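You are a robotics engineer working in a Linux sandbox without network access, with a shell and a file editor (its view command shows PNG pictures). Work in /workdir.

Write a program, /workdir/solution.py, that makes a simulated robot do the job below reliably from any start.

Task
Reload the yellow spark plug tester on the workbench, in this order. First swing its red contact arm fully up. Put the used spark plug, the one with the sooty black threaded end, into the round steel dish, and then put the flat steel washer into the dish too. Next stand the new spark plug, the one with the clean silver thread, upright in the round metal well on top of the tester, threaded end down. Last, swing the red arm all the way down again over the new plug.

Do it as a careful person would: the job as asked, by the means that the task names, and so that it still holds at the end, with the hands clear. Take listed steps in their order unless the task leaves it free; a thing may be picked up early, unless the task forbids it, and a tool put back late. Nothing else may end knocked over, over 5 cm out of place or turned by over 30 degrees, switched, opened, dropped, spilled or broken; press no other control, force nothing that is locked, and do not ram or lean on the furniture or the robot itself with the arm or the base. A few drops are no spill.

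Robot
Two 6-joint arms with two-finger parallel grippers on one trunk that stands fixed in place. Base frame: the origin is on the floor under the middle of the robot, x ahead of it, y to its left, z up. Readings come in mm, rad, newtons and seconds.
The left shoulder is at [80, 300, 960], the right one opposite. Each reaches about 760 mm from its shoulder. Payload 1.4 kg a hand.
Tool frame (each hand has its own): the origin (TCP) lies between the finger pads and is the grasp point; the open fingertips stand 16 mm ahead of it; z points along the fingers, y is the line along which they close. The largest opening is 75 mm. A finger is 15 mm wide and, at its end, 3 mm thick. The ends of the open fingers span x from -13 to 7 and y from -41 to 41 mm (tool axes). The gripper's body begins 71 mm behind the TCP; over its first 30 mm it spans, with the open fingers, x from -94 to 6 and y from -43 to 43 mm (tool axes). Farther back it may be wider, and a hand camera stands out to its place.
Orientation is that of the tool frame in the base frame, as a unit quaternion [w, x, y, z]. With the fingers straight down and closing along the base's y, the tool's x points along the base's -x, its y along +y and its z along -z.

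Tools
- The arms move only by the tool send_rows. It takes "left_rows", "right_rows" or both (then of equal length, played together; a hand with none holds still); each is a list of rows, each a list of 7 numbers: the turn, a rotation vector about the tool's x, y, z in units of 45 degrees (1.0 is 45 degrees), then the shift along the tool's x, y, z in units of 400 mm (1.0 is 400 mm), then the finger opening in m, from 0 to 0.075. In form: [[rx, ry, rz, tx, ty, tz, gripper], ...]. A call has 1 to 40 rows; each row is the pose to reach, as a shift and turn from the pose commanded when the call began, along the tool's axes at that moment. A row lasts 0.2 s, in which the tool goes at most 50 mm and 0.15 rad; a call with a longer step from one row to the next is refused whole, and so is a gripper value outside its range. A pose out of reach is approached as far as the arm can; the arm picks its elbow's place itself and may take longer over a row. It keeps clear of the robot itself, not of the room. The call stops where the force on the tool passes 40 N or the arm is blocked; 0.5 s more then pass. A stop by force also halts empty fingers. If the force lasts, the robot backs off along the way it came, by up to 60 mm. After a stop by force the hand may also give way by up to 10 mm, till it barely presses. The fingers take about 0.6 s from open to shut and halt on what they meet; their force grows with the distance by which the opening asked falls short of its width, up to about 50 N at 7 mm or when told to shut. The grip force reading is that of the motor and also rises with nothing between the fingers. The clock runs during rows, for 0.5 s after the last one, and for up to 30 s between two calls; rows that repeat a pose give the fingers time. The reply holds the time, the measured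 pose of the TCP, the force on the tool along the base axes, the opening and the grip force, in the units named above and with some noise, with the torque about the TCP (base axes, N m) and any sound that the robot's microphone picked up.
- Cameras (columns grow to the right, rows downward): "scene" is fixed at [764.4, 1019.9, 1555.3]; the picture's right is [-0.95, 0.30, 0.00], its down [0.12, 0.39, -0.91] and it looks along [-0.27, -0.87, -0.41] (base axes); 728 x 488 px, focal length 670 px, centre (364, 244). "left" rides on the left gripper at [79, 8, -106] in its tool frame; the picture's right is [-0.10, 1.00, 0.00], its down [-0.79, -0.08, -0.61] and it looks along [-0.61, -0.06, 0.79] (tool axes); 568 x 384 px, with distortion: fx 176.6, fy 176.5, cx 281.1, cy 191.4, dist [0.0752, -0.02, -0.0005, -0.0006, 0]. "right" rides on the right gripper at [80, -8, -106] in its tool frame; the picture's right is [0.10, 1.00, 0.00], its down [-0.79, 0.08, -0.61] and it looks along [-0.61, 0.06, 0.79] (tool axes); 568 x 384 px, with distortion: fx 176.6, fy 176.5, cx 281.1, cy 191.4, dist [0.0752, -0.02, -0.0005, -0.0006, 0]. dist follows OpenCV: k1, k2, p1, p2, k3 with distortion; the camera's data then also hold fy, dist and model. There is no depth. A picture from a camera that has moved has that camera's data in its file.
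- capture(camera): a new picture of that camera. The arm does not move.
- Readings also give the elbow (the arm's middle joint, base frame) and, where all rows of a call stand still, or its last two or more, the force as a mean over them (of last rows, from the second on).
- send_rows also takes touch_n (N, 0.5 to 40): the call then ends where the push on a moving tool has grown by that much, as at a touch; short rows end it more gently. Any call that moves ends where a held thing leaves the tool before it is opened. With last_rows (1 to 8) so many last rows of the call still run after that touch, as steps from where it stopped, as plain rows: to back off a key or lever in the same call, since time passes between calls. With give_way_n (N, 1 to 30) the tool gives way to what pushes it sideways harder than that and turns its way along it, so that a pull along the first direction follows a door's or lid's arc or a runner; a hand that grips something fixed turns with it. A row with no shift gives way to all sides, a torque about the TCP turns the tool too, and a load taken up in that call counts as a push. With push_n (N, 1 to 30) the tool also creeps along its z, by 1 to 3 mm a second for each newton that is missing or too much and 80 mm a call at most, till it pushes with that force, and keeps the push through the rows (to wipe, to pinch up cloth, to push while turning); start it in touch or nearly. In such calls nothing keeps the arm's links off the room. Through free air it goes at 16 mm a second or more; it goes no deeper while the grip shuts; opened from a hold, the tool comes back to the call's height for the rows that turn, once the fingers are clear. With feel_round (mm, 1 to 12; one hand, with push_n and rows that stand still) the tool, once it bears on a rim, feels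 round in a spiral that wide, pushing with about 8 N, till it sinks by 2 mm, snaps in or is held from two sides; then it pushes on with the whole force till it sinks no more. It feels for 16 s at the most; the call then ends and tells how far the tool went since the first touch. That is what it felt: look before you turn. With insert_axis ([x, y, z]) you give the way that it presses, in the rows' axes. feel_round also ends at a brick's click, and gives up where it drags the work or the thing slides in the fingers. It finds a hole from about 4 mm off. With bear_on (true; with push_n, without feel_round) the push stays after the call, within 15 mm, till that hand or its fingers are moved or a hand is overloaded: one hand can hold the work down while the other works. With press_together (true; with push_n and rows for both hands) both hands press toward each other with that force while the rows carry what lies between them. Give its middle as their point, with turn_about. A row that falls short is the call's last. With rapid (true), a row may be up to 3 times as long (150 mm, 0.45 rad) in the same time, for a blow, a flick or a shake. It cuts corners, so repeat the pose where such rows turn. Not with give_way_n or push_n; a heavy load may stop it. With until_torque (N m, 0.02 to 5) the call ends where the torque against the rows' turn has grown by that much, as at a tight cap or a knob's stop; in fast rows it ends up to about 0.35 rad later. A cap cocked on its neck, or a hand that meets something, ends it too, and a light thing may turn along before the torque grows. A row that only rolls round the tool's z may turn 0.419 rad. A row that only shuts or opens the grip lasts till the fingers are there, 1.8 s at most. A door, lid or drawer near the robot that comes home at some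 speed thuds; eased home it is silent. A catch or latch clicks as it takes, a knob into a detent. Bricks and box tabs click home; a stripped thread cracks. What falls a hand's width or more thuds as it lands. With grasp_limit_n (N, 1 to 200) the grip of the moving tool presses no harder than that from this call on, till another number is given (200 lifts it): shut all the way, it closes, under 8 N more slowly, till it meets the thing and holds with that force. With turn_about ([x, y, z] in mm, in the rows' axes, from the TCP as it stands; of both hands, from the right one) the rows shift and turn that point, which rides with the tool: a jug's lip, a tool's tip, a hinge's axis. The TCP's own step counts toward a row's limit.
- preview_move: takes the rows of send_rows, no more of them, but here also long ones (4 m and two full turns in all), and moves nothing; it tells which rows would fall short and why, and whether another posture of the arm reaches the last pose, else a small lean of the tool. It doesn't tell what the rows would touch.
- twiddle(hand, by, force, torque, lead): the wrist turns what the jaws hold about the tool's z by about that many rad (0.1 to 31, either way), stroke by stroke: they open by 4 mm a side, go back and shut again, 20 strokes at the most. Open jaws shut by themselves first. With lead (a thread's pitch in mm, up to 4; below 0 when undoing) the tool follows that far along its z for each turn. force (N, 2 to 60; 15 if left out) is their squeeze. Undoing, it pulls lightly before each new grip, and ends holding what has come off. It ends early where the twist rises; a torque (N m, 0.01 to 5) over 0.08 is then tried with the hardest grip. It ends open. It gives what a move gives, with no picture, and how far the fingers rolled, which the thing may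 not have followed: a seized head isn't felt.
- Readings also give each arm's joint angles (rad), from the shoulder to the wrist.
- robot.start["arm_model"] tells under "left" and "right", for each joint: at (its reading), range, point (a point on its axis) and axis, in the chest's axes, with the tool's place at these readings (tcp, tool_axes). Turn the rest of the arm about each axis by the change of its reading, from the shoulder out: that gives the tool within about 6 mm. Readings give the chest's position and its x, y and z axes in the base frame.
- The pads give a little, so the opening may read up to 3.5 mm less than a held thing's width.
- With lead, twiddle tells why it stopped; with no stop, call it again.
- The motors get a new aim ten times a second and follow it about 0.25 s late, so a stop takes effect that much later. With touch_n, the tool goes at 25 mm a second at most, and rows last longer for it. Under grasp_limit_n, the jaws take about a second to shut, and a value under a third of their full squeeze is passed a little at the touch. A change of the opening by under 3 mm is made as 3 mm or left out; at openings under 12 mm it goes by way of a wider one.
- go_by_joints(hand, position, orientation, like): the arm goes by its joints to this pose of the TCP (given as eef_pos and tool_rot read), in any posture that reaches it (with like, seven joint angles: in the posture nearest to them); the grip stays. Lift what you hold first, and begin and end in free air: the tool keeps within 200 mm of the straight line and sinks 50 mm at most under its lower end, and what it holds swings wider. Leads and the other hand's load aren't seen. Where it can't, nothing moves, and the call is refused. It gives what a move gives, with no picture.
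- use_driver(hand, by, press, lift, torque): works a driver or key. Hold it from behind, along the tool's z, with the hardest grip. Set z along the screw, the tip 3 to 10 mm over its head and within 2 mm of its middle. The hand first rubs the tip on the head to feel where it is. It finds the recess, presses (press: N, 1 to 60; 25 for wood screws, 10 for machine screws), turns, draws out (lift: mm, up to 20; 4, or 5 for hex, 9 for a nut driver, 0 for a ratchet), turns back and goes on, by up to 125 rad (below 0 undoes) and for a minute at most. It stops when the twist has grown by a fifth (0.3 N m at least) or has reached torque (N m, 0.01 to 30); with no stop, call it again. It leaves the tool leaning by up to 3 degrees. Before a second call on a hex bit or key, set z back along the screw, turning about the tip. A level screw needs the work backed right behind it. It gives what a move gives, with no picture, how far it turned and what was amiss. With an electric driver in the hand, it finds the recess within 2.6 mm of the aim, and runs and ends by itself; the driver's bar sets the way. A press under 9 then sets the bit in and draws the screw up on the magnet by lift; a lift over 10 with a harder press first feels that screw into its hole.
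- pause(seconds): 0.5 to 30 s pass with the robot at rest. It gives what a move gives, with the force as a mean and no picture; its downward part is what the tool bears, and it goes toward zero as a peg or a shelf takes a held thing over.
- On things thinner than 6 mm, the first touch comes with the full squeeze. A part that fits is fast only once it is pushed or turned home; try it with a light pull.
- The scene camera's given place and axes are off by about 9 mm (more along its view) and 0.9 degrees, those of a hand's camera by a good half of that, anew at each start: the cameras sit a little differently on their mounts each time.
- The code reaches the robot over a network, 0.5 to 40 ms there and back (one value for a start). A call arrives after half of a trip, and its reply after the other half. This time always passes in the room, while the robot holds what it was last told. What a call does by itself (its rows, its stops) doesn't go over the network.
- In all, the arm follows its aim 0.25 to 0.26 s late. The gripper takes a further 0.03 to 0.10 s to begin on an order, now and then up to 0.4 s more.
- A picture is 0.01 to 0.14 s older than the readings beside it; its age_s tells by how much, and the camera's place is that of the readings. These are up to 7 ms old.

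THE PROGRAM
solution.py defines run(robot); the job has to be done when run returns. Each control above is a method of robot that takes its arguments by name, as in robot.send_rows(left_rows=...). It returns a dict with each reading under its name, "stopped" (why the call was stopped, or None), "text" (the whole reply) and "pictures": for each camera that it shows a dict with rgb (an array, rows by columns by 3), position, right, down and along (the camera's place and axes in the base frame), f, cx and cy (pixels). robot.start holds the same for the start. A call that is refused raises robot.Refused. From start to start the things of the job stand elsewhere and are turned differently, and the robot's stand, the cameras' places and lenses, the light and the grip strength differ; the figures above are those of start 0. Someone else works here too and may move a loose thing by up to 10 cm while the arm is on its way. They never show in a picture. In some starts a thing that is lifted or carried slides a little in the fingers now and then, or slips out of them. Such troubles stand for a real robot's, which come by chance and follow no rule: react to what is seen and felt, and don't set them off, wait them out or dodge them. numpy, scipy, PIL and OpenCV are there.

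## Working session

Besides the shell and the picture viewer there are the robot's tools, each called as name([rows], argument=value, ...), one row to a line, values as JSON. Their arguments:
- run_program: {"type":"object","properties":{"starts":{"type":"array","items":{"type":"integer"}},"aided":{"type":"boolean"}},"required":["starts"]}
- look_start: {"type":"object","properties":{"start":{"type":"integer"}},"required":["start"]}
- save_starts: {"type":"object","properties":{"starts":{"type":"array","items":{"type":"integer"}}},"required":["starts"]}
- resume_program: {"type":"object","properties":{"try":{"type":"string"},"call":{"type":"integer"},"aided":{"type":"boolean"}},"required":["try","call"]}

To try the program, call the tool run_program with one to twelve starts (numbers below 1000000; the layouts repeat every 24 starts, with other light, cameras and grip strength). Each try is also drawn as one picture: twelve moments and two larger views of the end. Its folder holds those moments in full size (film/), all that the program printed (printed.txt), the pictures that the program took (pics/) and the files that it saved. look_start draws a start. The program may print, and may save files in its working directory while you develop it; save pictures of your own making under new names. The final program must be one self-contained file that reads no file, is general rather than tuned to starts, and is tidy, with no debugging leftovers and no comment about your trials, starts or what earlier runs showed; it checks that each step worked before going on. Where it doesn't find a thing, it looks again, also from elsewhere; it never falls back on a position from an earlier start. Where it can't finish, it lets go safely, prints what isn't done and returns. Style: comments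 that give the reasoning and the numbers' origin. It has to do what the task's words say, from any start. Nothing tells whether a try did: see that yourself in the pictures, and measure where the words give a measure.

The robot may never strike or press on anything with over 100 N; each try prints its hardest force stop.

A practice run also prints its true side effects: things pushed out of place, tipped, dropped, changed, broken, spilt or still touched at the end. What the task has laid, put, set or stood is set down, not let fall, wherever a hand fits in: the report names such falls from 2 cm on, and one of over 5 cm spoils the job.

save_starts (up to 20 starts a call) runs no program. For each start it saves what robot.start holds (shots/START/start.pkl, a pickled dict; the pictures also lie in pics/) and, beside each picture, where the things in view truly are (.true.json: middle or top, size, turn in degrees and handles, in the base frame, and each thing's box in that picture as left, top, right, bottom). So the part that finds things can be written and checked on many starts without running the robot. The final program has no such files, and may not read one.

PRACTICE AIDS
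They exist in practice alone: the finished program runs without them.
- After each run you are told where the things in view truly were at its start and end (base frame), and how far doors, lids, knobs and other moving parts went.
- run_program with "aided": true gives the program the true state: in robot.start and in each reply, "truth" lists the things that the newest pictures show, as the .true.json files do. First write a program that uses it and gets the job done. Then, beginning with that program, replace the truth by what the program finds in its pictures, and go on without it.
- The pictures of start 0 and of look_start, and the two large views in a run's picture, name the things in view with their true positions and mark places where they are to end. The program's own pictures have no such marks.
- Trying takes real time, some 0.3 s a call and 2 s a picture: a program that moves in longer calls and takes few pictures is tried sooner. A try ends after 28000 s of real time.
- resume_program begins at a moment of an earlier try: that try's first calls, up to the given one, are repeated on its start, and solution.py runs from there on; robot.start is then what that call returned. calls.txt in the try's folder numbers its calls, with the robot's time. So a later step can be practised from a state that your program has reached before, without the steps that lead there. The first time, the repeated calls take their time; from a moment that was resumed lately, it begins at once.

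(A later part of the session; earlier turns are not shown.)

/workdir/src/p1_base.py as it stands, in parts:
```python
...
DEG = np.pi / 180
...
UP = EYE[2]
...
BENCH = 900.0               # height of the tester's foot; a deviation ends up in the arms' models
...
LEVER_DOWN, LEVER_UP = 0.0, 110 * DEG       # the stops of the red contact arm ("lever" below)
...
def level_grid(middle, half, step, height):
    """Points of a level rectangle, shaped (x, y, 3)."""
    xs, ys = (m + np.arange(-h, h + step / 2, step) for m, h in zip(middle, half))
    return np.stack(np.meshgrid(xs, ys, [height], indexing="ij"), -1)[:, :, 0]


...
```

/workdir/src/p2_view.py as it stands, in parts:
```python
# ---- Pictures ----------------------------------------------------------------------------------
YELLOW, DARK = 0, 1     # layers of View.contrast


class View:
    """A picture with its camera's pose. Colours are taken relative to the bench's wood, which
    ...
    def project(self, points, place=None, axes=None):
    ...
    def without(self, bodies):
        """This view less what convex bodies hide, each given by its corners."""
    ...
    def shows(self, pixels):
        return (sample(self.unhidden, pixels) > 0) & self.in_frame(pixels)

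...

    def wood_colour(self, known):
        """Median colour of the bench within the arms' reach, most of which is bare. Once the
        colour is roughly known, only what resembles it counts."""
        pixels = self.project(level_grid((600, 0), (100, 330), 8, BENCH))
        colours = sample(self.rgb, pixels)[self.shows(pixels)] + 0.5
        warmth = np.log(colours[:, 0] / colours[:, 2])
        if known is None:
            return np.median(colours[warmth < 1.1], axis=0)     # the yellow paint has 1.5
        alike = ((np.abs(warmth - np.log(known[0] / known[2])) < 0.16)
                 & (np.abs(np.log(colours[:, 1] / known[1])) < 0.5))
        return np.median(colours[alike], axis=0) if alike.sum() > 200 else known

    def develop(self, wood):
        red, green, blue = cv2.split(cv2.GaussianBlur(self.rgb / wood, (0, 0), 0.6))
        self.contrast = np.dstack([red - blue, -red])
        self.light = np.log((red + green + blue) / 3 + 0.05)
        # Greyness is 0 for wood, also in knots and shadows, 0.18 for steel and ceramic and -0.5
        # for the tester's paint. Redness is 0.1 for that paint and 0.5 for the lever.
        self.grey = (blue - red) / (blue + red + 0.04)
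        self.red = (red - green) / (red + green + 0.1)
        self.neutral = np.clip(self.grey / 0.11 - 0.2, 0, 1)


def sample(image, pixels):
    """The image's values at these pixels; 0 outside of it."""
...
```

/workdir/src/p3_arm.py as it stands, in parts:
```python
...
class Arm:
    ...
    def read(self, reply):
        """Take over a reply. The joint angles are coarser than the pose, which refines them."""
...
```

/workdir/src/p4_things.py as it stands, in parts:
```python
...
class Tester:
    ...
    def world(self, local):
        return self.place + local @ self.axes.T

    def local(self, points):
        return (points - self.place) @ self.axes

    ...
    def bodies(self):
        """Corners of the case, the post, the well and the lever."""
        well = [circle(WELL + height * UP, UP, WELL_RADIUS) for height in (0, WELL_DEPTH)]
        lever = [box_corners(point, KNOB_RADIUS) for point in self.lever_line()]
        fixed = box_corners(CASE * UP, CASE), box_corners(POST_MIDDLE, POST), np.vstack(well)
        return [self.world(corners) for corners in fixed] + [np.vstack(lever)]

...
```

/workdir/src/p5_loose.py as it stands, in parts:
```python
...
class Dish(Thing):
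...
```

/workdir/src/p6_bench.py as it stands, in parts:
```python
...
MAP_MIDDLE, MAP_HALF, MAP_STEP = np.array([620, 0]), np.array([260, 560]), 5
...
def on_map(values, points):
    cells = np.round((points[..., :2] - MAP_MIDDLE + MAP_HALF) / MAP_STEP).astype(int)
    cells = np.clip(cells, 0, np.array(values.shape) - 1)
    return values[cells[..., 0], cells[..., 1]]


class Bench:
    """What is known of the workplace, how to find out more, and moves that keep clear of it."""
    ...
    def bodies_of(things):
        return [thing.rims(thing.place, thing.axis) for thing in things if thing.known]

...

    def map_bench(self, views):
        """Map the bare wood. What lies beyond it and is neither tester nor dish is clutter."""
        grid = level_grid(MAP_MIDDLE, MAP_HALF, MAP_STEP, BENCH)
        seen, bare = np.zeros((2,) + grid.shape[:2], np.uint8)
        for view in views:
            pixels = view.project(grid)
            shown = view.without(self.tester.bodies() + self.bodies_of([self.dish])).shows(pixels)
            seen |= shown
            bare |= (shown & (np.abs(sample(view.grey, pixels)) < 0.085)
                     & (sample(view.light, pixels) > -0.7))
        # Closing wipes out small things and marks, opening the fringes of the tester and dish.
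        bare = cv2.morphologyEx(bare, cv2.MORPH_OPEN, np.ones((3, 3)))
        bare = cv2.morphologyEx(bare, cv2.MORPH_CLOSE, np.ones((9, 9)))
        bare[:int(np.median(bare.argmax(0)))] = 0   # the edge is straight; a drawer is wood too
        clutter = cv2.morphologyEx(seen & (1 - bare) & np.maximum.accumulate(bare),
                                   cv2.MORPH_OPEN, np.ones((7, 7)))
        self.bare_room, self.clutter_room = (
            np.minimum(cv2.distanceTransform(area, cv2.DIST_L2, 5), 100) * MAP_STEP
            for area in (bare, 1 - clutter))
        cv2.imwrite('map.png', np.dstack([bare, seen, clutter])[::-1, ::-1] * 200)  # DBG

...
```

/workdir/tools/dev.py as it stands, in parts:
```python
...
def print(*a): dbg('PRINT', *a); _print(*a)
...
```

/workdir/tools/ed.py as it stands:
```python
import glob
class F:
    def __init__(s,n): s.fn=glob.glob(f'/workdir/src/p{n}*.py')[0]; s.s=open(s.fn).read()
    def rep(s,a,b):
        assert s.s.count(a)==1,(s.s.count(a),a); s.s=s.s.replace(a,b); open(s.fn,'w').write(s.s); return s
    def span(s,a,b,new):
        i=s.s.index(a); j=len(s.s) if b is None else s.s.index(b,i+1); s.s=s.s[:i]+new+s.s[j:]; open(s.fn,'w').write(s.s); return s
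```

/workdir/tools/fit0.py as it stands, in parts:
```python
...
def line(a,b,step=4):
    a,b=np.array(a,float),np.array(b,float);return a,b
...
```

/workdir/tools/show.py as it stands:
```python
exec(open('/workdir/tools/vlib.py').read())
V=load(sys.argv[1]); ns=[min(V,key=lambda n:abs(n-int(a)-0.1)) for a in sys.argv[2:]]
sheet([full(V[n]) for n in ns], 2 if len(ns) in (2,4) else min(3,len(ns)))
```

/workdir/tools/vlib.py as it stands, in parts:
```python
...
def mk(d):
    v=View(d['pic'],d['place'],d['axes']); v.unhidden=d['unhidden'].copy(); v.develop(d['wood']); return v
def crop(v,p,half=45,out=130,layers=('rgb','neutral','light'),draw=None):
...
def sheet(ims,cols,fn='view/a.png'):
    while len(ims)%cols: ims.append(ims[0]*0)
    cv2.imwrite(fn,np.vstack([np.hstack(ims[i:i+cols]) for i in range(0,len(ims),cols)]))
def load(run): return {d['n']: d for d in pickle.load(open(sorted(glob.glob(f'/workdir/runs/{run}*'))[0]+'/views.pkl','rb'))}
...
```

View /workdir/view/a.png

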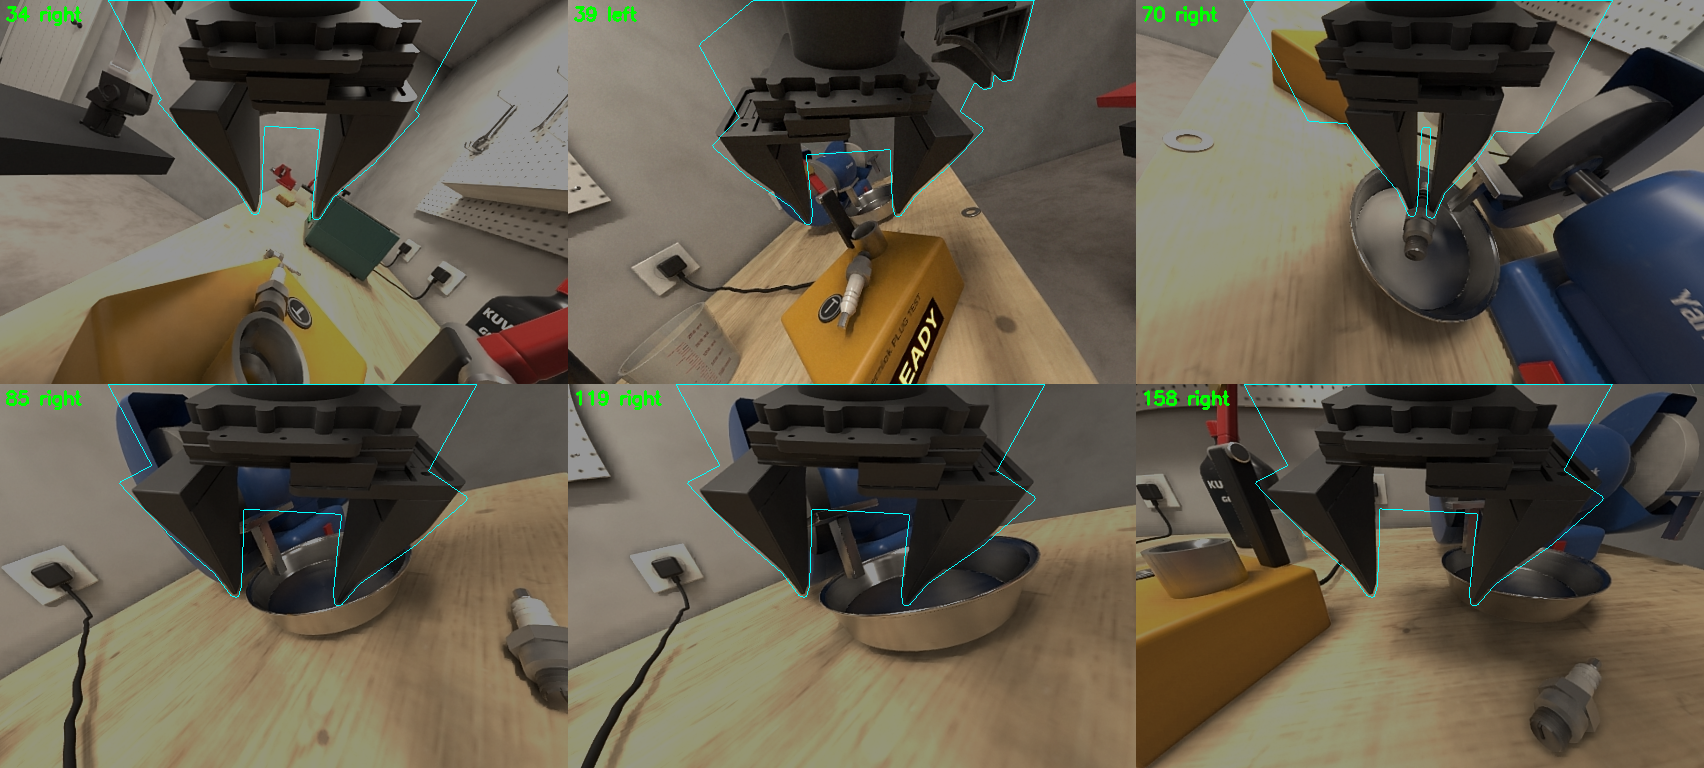

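```bash
cd /workdir && python3 tools/show.py 031_start1002 104 110 121 127 131 137 && python3 - <<'E'
exec(open('/workdir/tools/vlib.py').read())
V=load('031_start1002')
for n,d in V.items():
    if d['hand']=='left': print(n,np.round(d['wood']).astype(int), end=' | ')
print()
seen=set()
for f in sorted(glob.glob('runs/*/views.pkl'))[::-1]:
    s=f.split('/')[1].split('start')[1]
    if s in seen: continue
    try: W=pickle.load(open(f,'rb'))
    except Exception: continue
    seen.add(s)
    out=[]
    for h in ('left','right'):
        w=np.array([d['wood'] for d in W if d['hand']==h])
        out.append(f"{w[:,2].min():.0f}-{w[:,2].max():.0f} w{np.log(w[:,0]/w[:,2]).min():.2f}-{np.log(w[:,0]/w[:,2]).max():.2f}")
    print(f.split('/')[1],out)
E
sed -n 186,232p runs/031_start1002/dbg.txt | cut -c1-200
```

```text
4 [150 131 101] | 6 [155 136 103] | 8 [161 141 108] | 10 [161 141 108] | 22 [135 116  87] | 81 [150 131  99] | 87 [150 131 100] | 100 [178 157 120] | 102 [154 136 103] | 104 [176 155 120] | 110 [186 164 127] | 116 [176 155 120] | 121 [175 153 118] | 127 [162 144 111] | 129 [155 136 103] | 131 [185 163 126] | 137 [168 148 114] | 144 [168 148 114] | 147 [168 148 114] | 169 [168 148 114] | 
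031_start1010 ['88-145 w0.45-0.51', '171-250 w0.02-0.40']
031_start1002 ['87-127 w0.38-0.44', '92-144 w0.39-0.45']
029_start114 ['68-101 w0.42-0.47', '77-120 w0.37-0.42']
029_start113 ['88-133 w0.40-0.43', '72-128 w0.38-0.45']
029_start112 ['79-107 w0.40-0.44', '72-103 w0.45-0.49']
029_start111 ['73-94 w0.34-0.37', '75-101 w0.35-0.40']
029_start110 ['76-114 w0.50-0.55', '80-123 w0.48-0.54']
029_start109 ['104-136 w0.29-0.34', '86-138 w0.31-0.37']
029_start108 ['84-133 w0.34-0.41', '80-131 w0.33-0.42']
029_start106 ['83-106 w0.46-0.50', '81-111 w0.39-0.43']
028_start99 ['100-143 w0.36-0.42', '103-159 w0.24-0.32']
028_start98 ['74-106 w0.46-0.52', '86-124 w0.37-0.41']
028_start97 ['76-102 w0.43-0.49', '76-102 w0.37-0.44']
028_start96 ['84-106 w0.46-0.51', '75-111 w0.54-0.58']
028_start107 ['107-152 w0.48-0.53', '113-149 w0.40-0.46']
028_start105 ['102-120 w0.47-0.50', '97-135 w0.36-0.41']
028_start104 ['62-91 w0.49-0.52', '62-97 w0.51-0.57']
028_start103 ['95-127 w0.28-0.32', '91-124 w0.27-0.31']
028_start102 ['56-90 w0.46-0.52', '82-123 w0.47-0.51']
028_start101 ['90-126 w0.36-0.43', '105-140 w0.32-0.37']
028_start100 ['113-145 w0.44-0.49', '121-165 w0.33-0.39']
027_start38 ['72-100 w0.54-0.60', '92-127 w0.48-0.53']
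027_start37 ['90-124 w0.34-0.40', '71-116 w0.43-0.48']
027_start36 ['95-129 w0.36-0.43', '78-130 w0.47-0.59']
027_start31 ['105-136 w0.40-0.45', '104-148 w0.46-0.50']
026_start22 ['97-135 w0.38-0.44', '105-143 w0.42-0.47']
026_start17 ['81-112 w0.43-0.46', '73-116 w0.37-0.43']
025_start21 ['72-100 w0.47-0.51', '83-116 w0.39-0.42']
025_start20 ['87-128 w0.37-0.44', '87-134 w0.39-0.46']
024_start18 ['76-115 w0.36-0.40', '76-114 w0.39-0.44']
024_start10 ['77-117 w0.44-0.49', '75-104 w0.49-0.53']
023_start23 ['118-150 w0.34-0.36', '102-149 w0.34-0.40']
023_start19 ['89-115 w0.46-0.51', '83-120 w0.44-0.49']
023_start16 ['93-123 w0.27-0.31', '91-131 w0.29-0.33']
023_start0 ['65-88 w0.49-0.52', '74-95 w0.39-0.43']
022_start13 ['84-91 w0.53-0.55', '98-104 w0.42-0.45']
019_start7 ['92-127 w0.45-0.50', '77-116 w0.44-0.49']
019_start15 ['89-126 w0.21-0.28', '90-117 w0.34-0.39']
019_start14 ['100-113 w0.55-0.58', '102-118 w0.45-0.48']
019_start12 ['86-112 w0.46-0.50', '117-129 w0.45-0.48']
019_start11 ['85-116 w0.39-0.43', '92-129 w0.27-0.33']
018_start8 ['79-112 w0.42-0.47', '76-113 w0.31-0.37']
017_start9 ['101-110 w0.40-0.44', '99-146 w0.42-0.48']
017_start6 ['87-117 w0.47-0.52', '94-139 w0.32-0.37']
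017_start4 ['74-101 w0.49-0.54', '92-128 w0.44-0.48']
017_start2 ['100-143 w0.36-0.41', '113-153 w0.35-0.39']
017_start1 ['88-121 w0.44-0.50', '124-176 w0.37-0.45']
016_start5 ['69-93 w0.49-0.53', '80-105 w0.42-0.46']
016_start3 ['88-114 w0.43-0.49', '87-127 w0.41-0.47']
[102]   plug? 1.43 [523.5 255.7 910.5] 89.90 shown [0.9 0.9 1. 1. 1. 1. ] ceramic 0.01 soot 0.60
[102]   spot new plug 1.43 [523.5 255.7 910.5] off [-0.1 -0.1  0.5] (tilt 90)
[102] plan new plug first 0.17 last 0.01 direct 0.49 relayed 6.29
[102] take new plug left grip -10.00 1.00
[102] pose left cost 0.48 [522.6 248.5 917.5] z [ 1.3 1.7 -9.8] lean 7.50 room 0.20
[102] travel left [515.4 248.5 974.1] ways 151 spare 14.07
[104]   sight left n 33 0.76 chi 0.96 [-0.2 -1. 0.7]
[104]   plug? 1.22 [523.3 256.7 910.5] 450.33 shown [0.9 0.8 1. 1. 1. 1. ] ceramic 0.04 soot 0.48
[104]   spot new plug 1.22 [523.3 256.7 910.5] off [-0.3  0.9  0.5] (tilt 90)
[108]   down 0.70 0.15 -2.55 [-0.8 1.2]
[109]   down 1.40 -2.55 -5.35 [-1.4 1.3]
[110]   sight left n 33 0.75 chi 0.46 [ 0.2 -0.1 -0.2]
[110]   plug? 1.12 [523.9 257. 910.5] 90.55 shown [0.9 0.8 1. 1. 1. 1. ] ceramic -0.31 soot 0.15
[110]   plug? 0.95 [502.3 210.6 910.5] 263.44 shown [0.9 0.8 0.7 0.5 0. 0. ] ceramic -0.38 soot -0.38
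[110]   spot new plug 1.12 [523.9 257. 910.5] off [0.3 1.2 0.5] (tilt 90)
[111]   closing [ 0.4 1.1 -3.2] [-0.1 -0.4 0.2]
[112] PRINT Trying to stand the new plug in the well: the new plug isn't properly in the fingers.
[114] plan new plug first 1.09 last 0.01 direct 6.15 relayed 7.58
[114] take new plug left grip -10.00 1.00
[114] pose left cost 6.13 [520.5 249.8 918.8] z [ 3.8 1.8 -9.1] lean 22.50 room 0.30
[114] travel left [499.5 249.6 975.5] ways 1 spare 15.58
[116]   sight left n 26 0.71 chi 0.07 [ 0.1 -0. 0.1]
[116]   plug? 1.26 [522.7 256.1 910.5] 90.31 shown [0.9 0.8 1. 1. 1. 1. ] ceramic -0.00 soot 0.44
[116]   spot new plug 1.26 [522.7 256.1 910.5] off [-0.9  0.3  0.5] (tilt 90)
[120]   down 0.70 -2.88 -6.16 [-2.6 -0.3]
[121]   sight left n 30 0.68 chi 0.24 [-0.2 -0.3 -0. ]
[121]   plug? 1.29 [522.5 256.8 910.5] 91.19 shown [0.9 0.8 1. 1. 1. 1. ] ceramic -0.21 soot 0.13
[121]   spot new plug 1.29 [522.5 256.8 910.5] off [-1.1  1.   0.5] (tilt 90)
[122]   closing [-5.5 -0.8 -7. ] [-1.8 0.6 -0.4]
[123] PRINT Trying to stand the new plug in the well: the new plug isn't properly in the fingers.
[125] plan new plug first 1.09 last 0.01 direct 9.46 relayed 7.74
[125] stop [520. 260. 910.5] [ 0.4 -0.9 0. ]
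[125] take new plug left grip -15.00 -1.00
[125] pose left cost 0.09 [522.2 227.9 917.5] z [ 1.3 -2.6 -9.6] lean -7.50 room 0.25
[125] travel left [515. 227.8 974. ] ways 1 spare 0.69
[127]   sight left n 72 0.95 chi 1.65 [ 0.5 -0.5 1. ]
[127]   plug? 0.72 [513.7 260. 910.5] 248.59 shown [0.9 0.8 1. 1. 0.9 0.9] ceramic -0.67 soot -0.40
[127]   spot new plug 0.44 [501.8 228.5 910.5] off [-14.8 -27.3   0.5] (tilt 90)
[127]   plug? 0.85 [499.5 304.5 910.5] 452.03 shown [0.8 0.9 0.9 0.7 0.8 0.8] ceramic -0.19 soot -0.01
[127]   plug? 0.70 [830.8 131.6 910.5] 51.17 shown [0.9 0.9 0.8 0.7 0.7 0.8] ceramic -0.19 soot 0.08
[127]   plug? 0.72 [513.9 260.1 910.5] 248.16 shown [0.9 0.8 1. 1. 0.9 0.9] ceramic -0.68 soot -0.42
[127]   plug? 1.07 [642.2 89.3 970.5] 261.29 shown [0.9 0.9 0.3 0. 0. 0. ] ceramic -0.83 soot -0.83
[127]   spot new plug 0.85 [499.5 304.5 910.5] off [-17.1  48.6   0.5] (tilt 90)
[127]   still 0.32 [ 0. -3.5 0. ]
[127] PRINT Trying to stand the new plug in the well: the new plug isn't where it was.
[127] watch left d 148.77 way [-0.6 0.1 0.8] unseen 0
[127] travel left [556.7 249. 953. ] ways 1 spare 10.73
```

View /workdir/view/a.png

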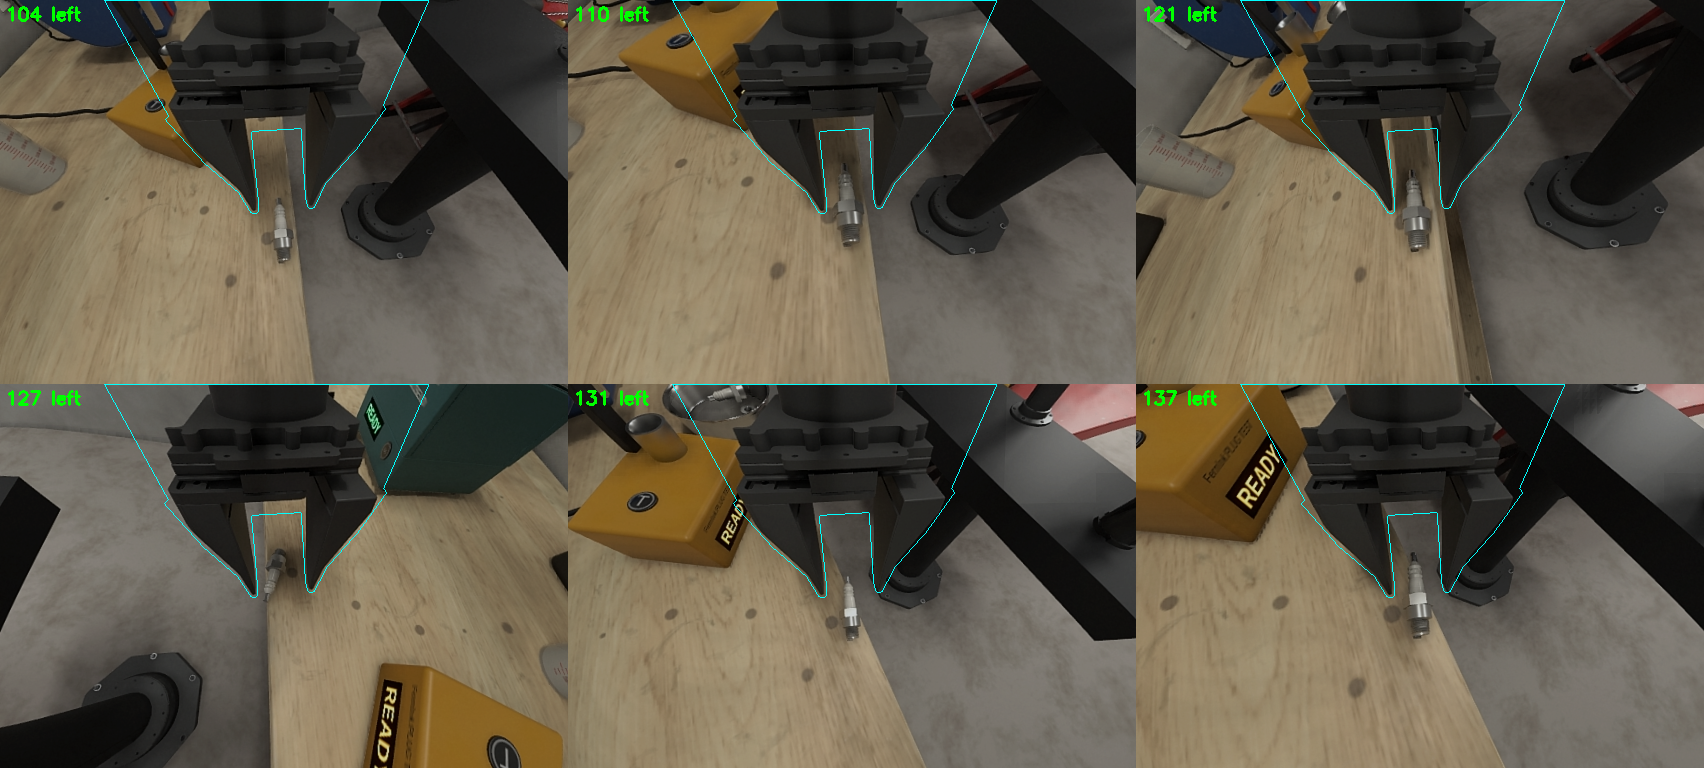

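```bash
cd /workdir && python3 - <<'E'
import cv2,glob,numpy as np
fs=sorted(glob.glob('runs/*/map.png'))[::-1]
seen=set();ims=[]
for f in fs:
    s=f.split('/')[1].split('start')[1]
    if s in seen: continue
    seen.add(s)
    im=cv2.imread(f)
    if im.shape[:2]!=cv2.imread(fs[0]).shape[:2]: continue
    im=cv2.resize(im,None,fx=1.3,fy=1.3,interpolation=cv2.INTER_NEAREST); cv2.putText(im,s,(3,14),0,0.5,(255,255,255),1); ims.append(im)
ims=ims[:36]
while len(ims)%6: ims.append(ims[0]*0)
cv2.imwrite('view/a.png',np.vstack([np.hstack(ims[i:i+6]) for i in range(0,len(ims),6)]))
E
sed -n 156,186p runs/031_start1002/dbg.txt | cut -c1-200
```

```text
[78] plan new plug first 2.47 last 0.01 direct inf relayed 9.96
[78] stop [520. 260. 910.5] [0. 1. 0.]
[78] travel right [ 320. -330. 1060.] ways 1 spare 14.34
[79] take new plug left grip 45.00 1.00
[79] pose left cost 0.01 [664.9 250.7 916.1] z [ 7.1 -0.1 -7.1] lean 0.00 room 0.19
[79] travel left [664.9 250.7 971.1] ways 1 spare 24.15
[81]   sight left n 48 0.61 chi 5.34 [ 0.4 -2.4 -0.7]
[81]   plug? 0.86 [650.5 249.3 910.5] 180.00 shown [0.6 0.2 0.9 1. 1. 1. ] ceramic -0.22 soot 0.09
[81]   spot new plug 0.86 [650.5 249.3 910.5] off [-5.1  0.2  0.5] (tilt 90)
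[85]   down 0.70 2.17 0.73 [-2.2 -1.7]
[86]   down 1.40 0.73 0.14 [-2.7 -1.4]
[87]   sight left n 53 0.59 chi 1.40 [-0.2 -0.9 0.2]
[87]   spot new plug 0.00 None off 
[87]   spot new plug 0.00 None off 
[87]   still 0.59 [ 9. -0.1 0. ]
[88]   closing [-2.9 0.4 -0.8] [ 0.3 -0.4 0.3]
[89] closed 11.50 seat [11.6 0. -3.6] seen [11. 0. -2.7] tip 0.14
[90] pose left cost 0.09 [519.3 249.2 916.1] z [ 0.9 -7.1 -7. ] lean 7.50 room 0.24
[90] travel left [514. 249.2 955.8] ways 151 spare 9.25
[90]   fall 0.00 top 950.16
[95]   down 0.70 0.59 -0.09 [1.4 0.6]
[96]   down 1.40 -0.09 -0.16 [1.1 0.1]
[96] let go at -0.16
[100]   sight left n 98 0.74 chi 2.40 [1.5 0.9 0.8]
[100]   spot new plug 0.00 None off 
[100]   spot new plug 0.59 [503.2 312.4 910.5] off [-20.4  56.6   0.5] (tilt 90)
[100] watch left d 146.11 way [-0.6 -0. 0.8] unseen 0
[100] travel left [555.9 255.1 952.9] ways 1 spare 10.96
[102]   sight left n 91 0.70 chi 1.57 [ 0.2 -0.8 0.4]
[102]   plug? 1.42 [523.4 255.6 910.5] 89.88 shown [0.9 0.9 1. 1. 1. 1. ] ceramic 0.00 soot 0.58
[102]   plug? 1.43 [523.5 255.7 910.5] 89.90 shown [0.9 0.9 1. 1. 1. 1. ] ceramic 0.01 soot 0.60
```

View /workdir/view/a.png

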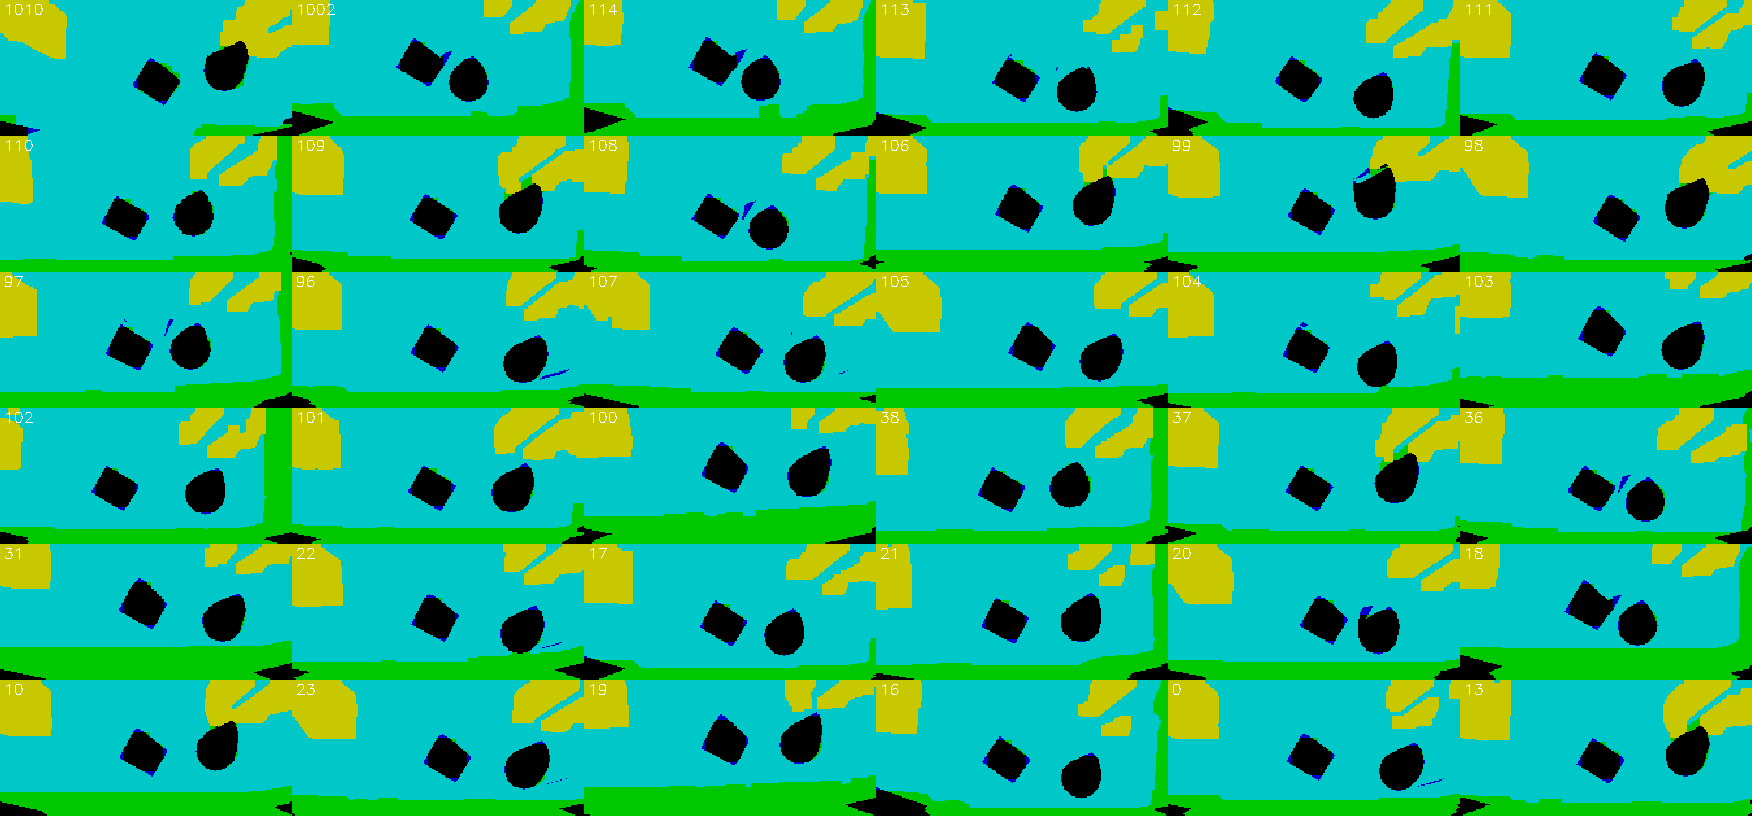

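```bash
cd /workdir && cat > tools/edge.py <<'E'
exec(open('/workdir/tools/vlib.py').read())
seen=set(); S={}
for f in sorted(glob.glob('runs/*/views.pkl'))[::-1]:
    s=f.split('/')[1].split('start')[1]
    if s in seen: continue
    W=pickle.load(open(f,'rb'))
    if len(W)<8 or 'spark plug tester' not in W[7]['truth']: continue
    seen.add(s); S[s]=W[:8]
pickle.dump(S,open('view/surveys.pkl','wb'))
for s,W in S.items():
    t=W[7]['truth']; dr=[v for k,v in t.items() if 'drawer' in k]
    print(s,int(s)%24,t['spark plug tester']['centre'][0],t['spark plug tester']['yaw'],[(d['centre'][0],d.get('yaw')) for d in dr], t.get('ultrasonic cleaner',{}).get('yaw'),end=' | ')
ims=[]
for s in ['1002','1010','18','100','16','0']:
    for d in S[s][:4]:
        v=mk(d); g=level_grid(np.array([480,100]),np.array([150,300]),2,BENCH); px=v.project(g)
        im=sample(v.rgb,px)*v.shows(px)[...,None]*150/d['wood'][0]; ims.append(np.clip(im,0,255).astype(np.uint8)[::-1,::-1,::-1].copy())
sheet(ims,4)
E
python3 tools/edge.py
```

```text
1010 2 580.0 -120.0 [(647.0, None)] -90.0 | 1002 18 630.0 -120.0 [(697.0, None)] -90.0 | 114 18 630.0 -120.0 [(697.0, None)] -90.0 | 113 17 580.0 -120.0 [(647.0, None)] -90.0 | 112 16 580.0 -120.0 [(647.0, None)] -90.0 | 111 15 580.0 -120.0 [(647.0, None)] -90.0 | 110 14 580.0 -120.0 [(647.0, None)] -90.0 | 109 13 580.0 -120.0 [(647.0, None)] -90.0 | 108 12 580.0 -120.0 [(647.0, None)] -90.0 | 106 10 580.0 -120.0 [(647.0, None)] -90.0 | 99 3 580.0 -120.0 [(647.0, None)] -90.0 | 98 2 580.0 -120.0 [(647.0, None)] -90.0 | 97 1 580.0 -120.0 [(647.0, None)] -90.0 | 96 0 580.0 -120.0 [(647.0, None)] -90.0 | 107 11 580.0 -120.0 [(647.0, None)] -90.0 | 105 9 580.0 -120.0 [(647.0, None)] -90.0 | 104 8 580.0 -120.0 [(647.0, None)] -90.0 | 103 7 630.0 -120.0 [(697.0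, None)] -90.0 | 102 6 580.0 -120.0 [(647.0, None)] -90.0 | 101 5 580.0 -120.0 [(647.0, None)] -90.0 | 100 4 630.0 -120.0 [(697.0, None)] -90.0 | 38 14 580.0 -120.0 [(647.0, None)] -90.0 | 37 13 580.0 -120.0 [(647.0, None)] -90.0 | 36 12 580.0 -120.0 [(647.0, None)] -90.0 | 31 7 630.0 -120.0 [(697.0, None)] -90.0 | 22 22 580.0 -120.0 [(647.0, None)] -90.0 | 17 17 580.0 -120.0 [(647.0, None)] -90.0 | 21 21 580.0 -120.0 [(647.0, None)] -90.0 | 20 20 580.0 -120.0 [(647.0, None)] -90.0 | 18 18 630.0 -120.0 [(697.0, None)] -90.0 | 10 10 580.0 -120.0 [(647.0, None)] -90.0 | 23 23 580.0 -120.0 [(647.0, None)] -90.0 | 19 19 630.0 -120.0 [(697.0, None)] -90.0 | 16 16 580.0 -120.0 [(647.0, None)] -90.0 | 0 0 580.0 -120.0 [(647.0, None)] -90.0 | 7 7 630.0 -120.0 [(697.0, None)] -90.0 | 15 15 580.0 -120.0 [(647.0, None)] -90.0 | 14 14 580.0 -120.0 [(647.0, None)] -90.0 | 13 13 580.0 -120.0 [(647.0, None)] -90.0 | 12 12 580.0 -120.0 [(647.0, None)] -90.0 | 11 11 580.0 -120.0 [(647.0, None)] -90.0 | 8 8 580.0 -120.0 [(647.0, None)] -90.0 | 9 9 580.0 -120.0 [(647.0, None)] -90.0 | 6 6 580.0 -120.0 [(647.0, None)] -90.0 | 4 4 630.0 -120.0 [(697.0, None)] -90.0 | 2 2 580.0 -120.0 [(647.0, None)] -90.0 | 1 1 580.0 -120.0 [(647.0, None)] -90.0 | 5 5 580.0 -120.0 [(647.0, None)] -90.0 | 3 3 580.0 -120.0 [(647.0, None)] -90.0 | 
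```

View /workdir/view/a.png

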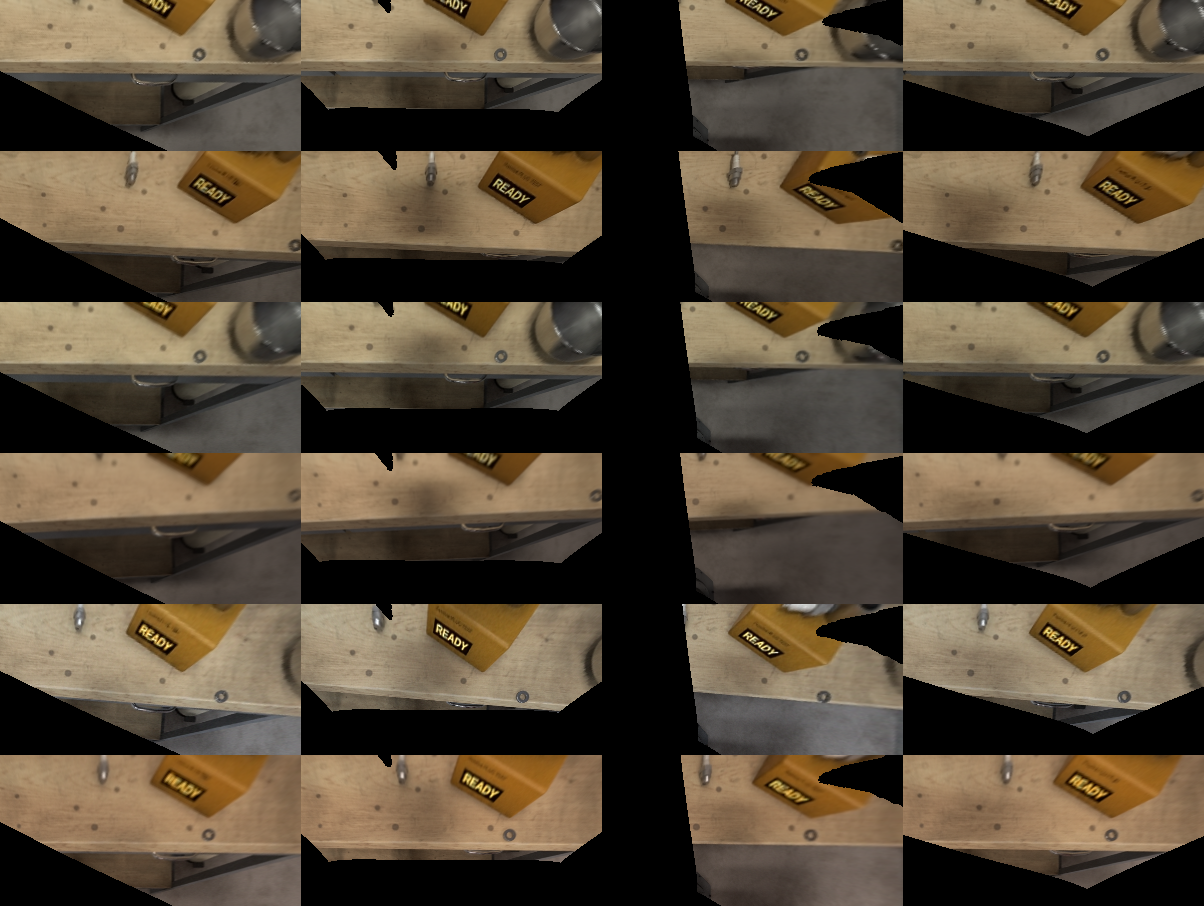

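```bash
cd /workdir && cp -r src src_a.bak && python3 - <<'E'
exec(open('/workdir/tools/ed.py').read())
f=F(2)
f.rep('''YELLOW, DARK = 0, 1     # layers of View.contrast
''','''YELLOW, DARK = 0, 1     # layers of View.contrast
BURNT = 245             # a colour value over this is 255 or more, but for the camera's grain
WOOD_TINT = np.array([1.5, 1.3, 1.0])       # light wood, in a camera without a colour cast
''')
f.span('''    def wood_colour(self, known):''','''        self.contrast = ''','''    def wood_colour(self, known):
        """Median colour of the bench within the arms' reach, most of which is bare. Once the
        colour is roughly known, only what resembles it counts. In too bright a picture, red and
        green are burnt out first; blue then still tells the light, and the shadows the tint."""
        pixels = self.project(level_grid((600, 0), (100, 330), 8, BENCH))
        colours = sample(self.rgb, pixels)[self.shows(pixels)] + 0.5
        tint = WOOD_TINT if known is None else known / known[2]
        tints, burnt = colours / colours[:, 2:], colours[:, 0] > BURNT
        warmer = np.log(tints[:, 0] / tint[0])      # -0.36 for steel, 1.1 for the yellow paint
        alike = np.where(burnt, warmer, np.abs(warmer)) < (0.33 if known is None else 0.16)
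        if known is not None:
            alike &= np.abs(np.log(colours[:, 2] / known[2])) < 0.5
            if alike.sum() < 200:
                return known
        if (alike & ~burnt).sum() > 100:
            tint = np.median(tints[alike & ~burnt], axis=0)
        return tint * np.median(colours[alike, 2])

    def develop(self, wood):
        # What is burnt out but not white counts as no greyer than wood.
        colours, burnt = self.rgb / wood.astype(np.float32), self.rgb > BURNT
        colours = np.maximum(colours, colours[..., 2:] * (burnt & ~burnt[..., 2:]))
        red, green, blue = cv2.split(cv2.GaussianBlur(colours, (0, 0), 0.6))
''')
f=F(6)
f.span('''    def map_bench(self, views):''','''        clutter = cv2.morph''','''    def beyond_edge(self, grid, wood, shown):
        """The part of the map behind the longest straight line, in front of the tester, on
        which the wood begins. All of the map if the picture shows no such line."""
        begins = np.diff(wood * 1, axis=0) * (shown[1:] & shown[:-1])
        most, beyond = 100 / MAP_STEP, True
        for slope in np.linspace(-0.15, 0.15, 31):
            ahead = np.ceil((self.tester.place - grid) @ [1, slope, 0] / MAP_STEP).astype(int)
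            votes = np.bincount(ahead[1:].clip(0).ravel(), begins.ravel())[1:]
            if votes.max(initial=0) > most:
                most, beyond = votes.max(), ahead <= votes.argmax() + 1
        return beyond

    def map_bench(self, views):
        """Map the bare wood. What lies beyond it and is neither tester nor dish is clutter."""
        grid = level_grid(MAP_MIDDLE, MAP_HALF, MAP_STEP, BENCH)
        seen, bare = np.zeros((2,) + grid.shape[:2], np.uint8)
        top = np.ones_like(bare)
        for view in views:
            pixels = view.project(grid)
            shown = view.without(self.tester.bodies() + self.bodies_of([self.dish])).shows(pixels)
            wood = (np.abs(sample(view.grey, pixels)) < 0.085) & (sample(view.light, pixels) > -0.7)
            seen |= shown
            bare |= shown & wood
            # The bench's front and its drawer are wood too, so the farthest edge is the truest.
            top &= self.beyond_edge(grid, wood, shown)
        # Closing wipes out small things and marks, opening the fringes of the tester and dish.
        bare = cv2.morphologyEx(bare, cv2.MORPH_OPEN, np.ones((3, 3)))
        bare = cv2.morphologyEx(bare, cv2.MORPH_CLOSE, np.ones((9, 9))) & top
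''')
E
cat > tools/edge2.py <<'E'
exec(open('/workdir/tools/vlib.py').read())
S=pickle.load(open('view/surveys.pkl','rb'))
ims=[]
for s,W in S.items():
    if W[7]['tester'] is None or W[7]['mine']['dish'] is None: print(s,'skip'); continue
    b=Bench.__new__(Bench); b.tester=Tester(*W[7]['tester']); b.tester.lever=LEVER_DOWN
    b.dish=Dish('dish'); b.dish.place=W[7]['mine']['dish']+20*UP; b.dish.known=True
    wood={'left':None,'right':None}; vs=[]; ch=0
    for d in W:
        v=View(d['pic'],d['place'],d['axes']); v.unhidden=d['unhidden'].copy()
        wood[d['hand']]=w=v.wood_colour(wood[d['hand']]); v.develop(w); vs.append(v)
        ch=max(ch,abs(np.log(w[0]/w[2])-np.log(d['wood'][0]/d['wood'][2])))
    b.map_bench(vs)
    # true edge: 130 mm in front of the tester's middle, along the true y
    T=Tester(np.array([0,0,900.]),-120*DEG)
    out=[]
    for y in (-250,100,250):
        p=b.tester.world(T.local(np.array([[x,y,900.] for x in np.arange(-250,0,2.)])))
        r=on_map(b.bare_room,p); out.append(int(np.arange(-250,0,2)[(r>0).argmax()]+130))
    print(s,out,f'{ch:.2f}',end=' | ')
    im=cv2.resize(cv2.imread('map.png'),None,fx=1.0,fy=1.0); cv2.putText(im,s,(3,14),0,0.5,(255,255,255),1); ims.append(im)
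sheet(ims,7)
E
python3 tools/edge2.py
```

```text
1010 [4, -2, 2] 0.21 | 1002 [-12, -10, -12] 0.02 | 114 [-8, -12, -12] 0.02 | 113 [0, 4, 4] 0.02 | 112 [-2, -6, -4] 0.02 | 111 [2, 2, 0] 0.01 | 110 [-2, 0, 4] 0.03 | 109 [4, 4, 2] 0.03 | 108 [6, 0, 0] 0.01 | 106 [-4, -4, -2] 0.01 | 99 [-4, -2, -2] 0.02 | 98 [2, 0, -2] 0.01 | 97 [0, 0, 2] 0.02 | 96 [2, 2, 0] 0.01 | 107 [4, -2, -2] 0.03 | 105 [-6, -4, 4] 0.01 | 104 [-120, 2, 4] 0.01 | 103 [-12, -8, -6] 0.01 | 102 [2, 0, -2] 0.02 | 101 [4, -2, 2] 0.04 | 100 [-10, -10, -8] 0.01 | 38 [2, 4, 2] 0.02 | 37 [4, 2, 2] 0.02 | 36 [2, -6, -4] 0.02 | 31 [-6, -10, -14] 0.01 | 22 [-4, 6, 6] 0.02 | 17 [-2, 0, 2] 0.02 | 21 [-2, 2, -2] 0.02 | 20 [-4, -4, 0] 0.01 | 18 [-12, -6, -8] 0.02 | 10 [-2, -6, -6] 0.02 | 23 [2, -2, 0] 0.01 | 19 [-12, -2, 4] 0.01 | 16 [-2, 4, 2] 0.02 | 0 [2, -2, 2] 0.01 | 7 [-8, -12, -8] 0.01 | 15 [2, -2, -4] 0.04 | 14 [-120, -120, -6] 0.03 | 13 [0, 0, 0] 0.02 | 12 [-2, 2, 2] 0.03 | 11 [4, 2, 0] 0.02 | 8 [-120, 4, 2] 0.02 | 9 [-6, -4, 2] 0.02 | 6 [-2, 2, 2] 0.01 | 4 [-4, -6, -8] 0.01 | 2 [4, 0, -2] 0.01 | 1 [-2, -2, -6] 0.03 | 5 [-2, 0, 0] 0.01 | 3 [-4, -4, -4] 0.02 | 
```

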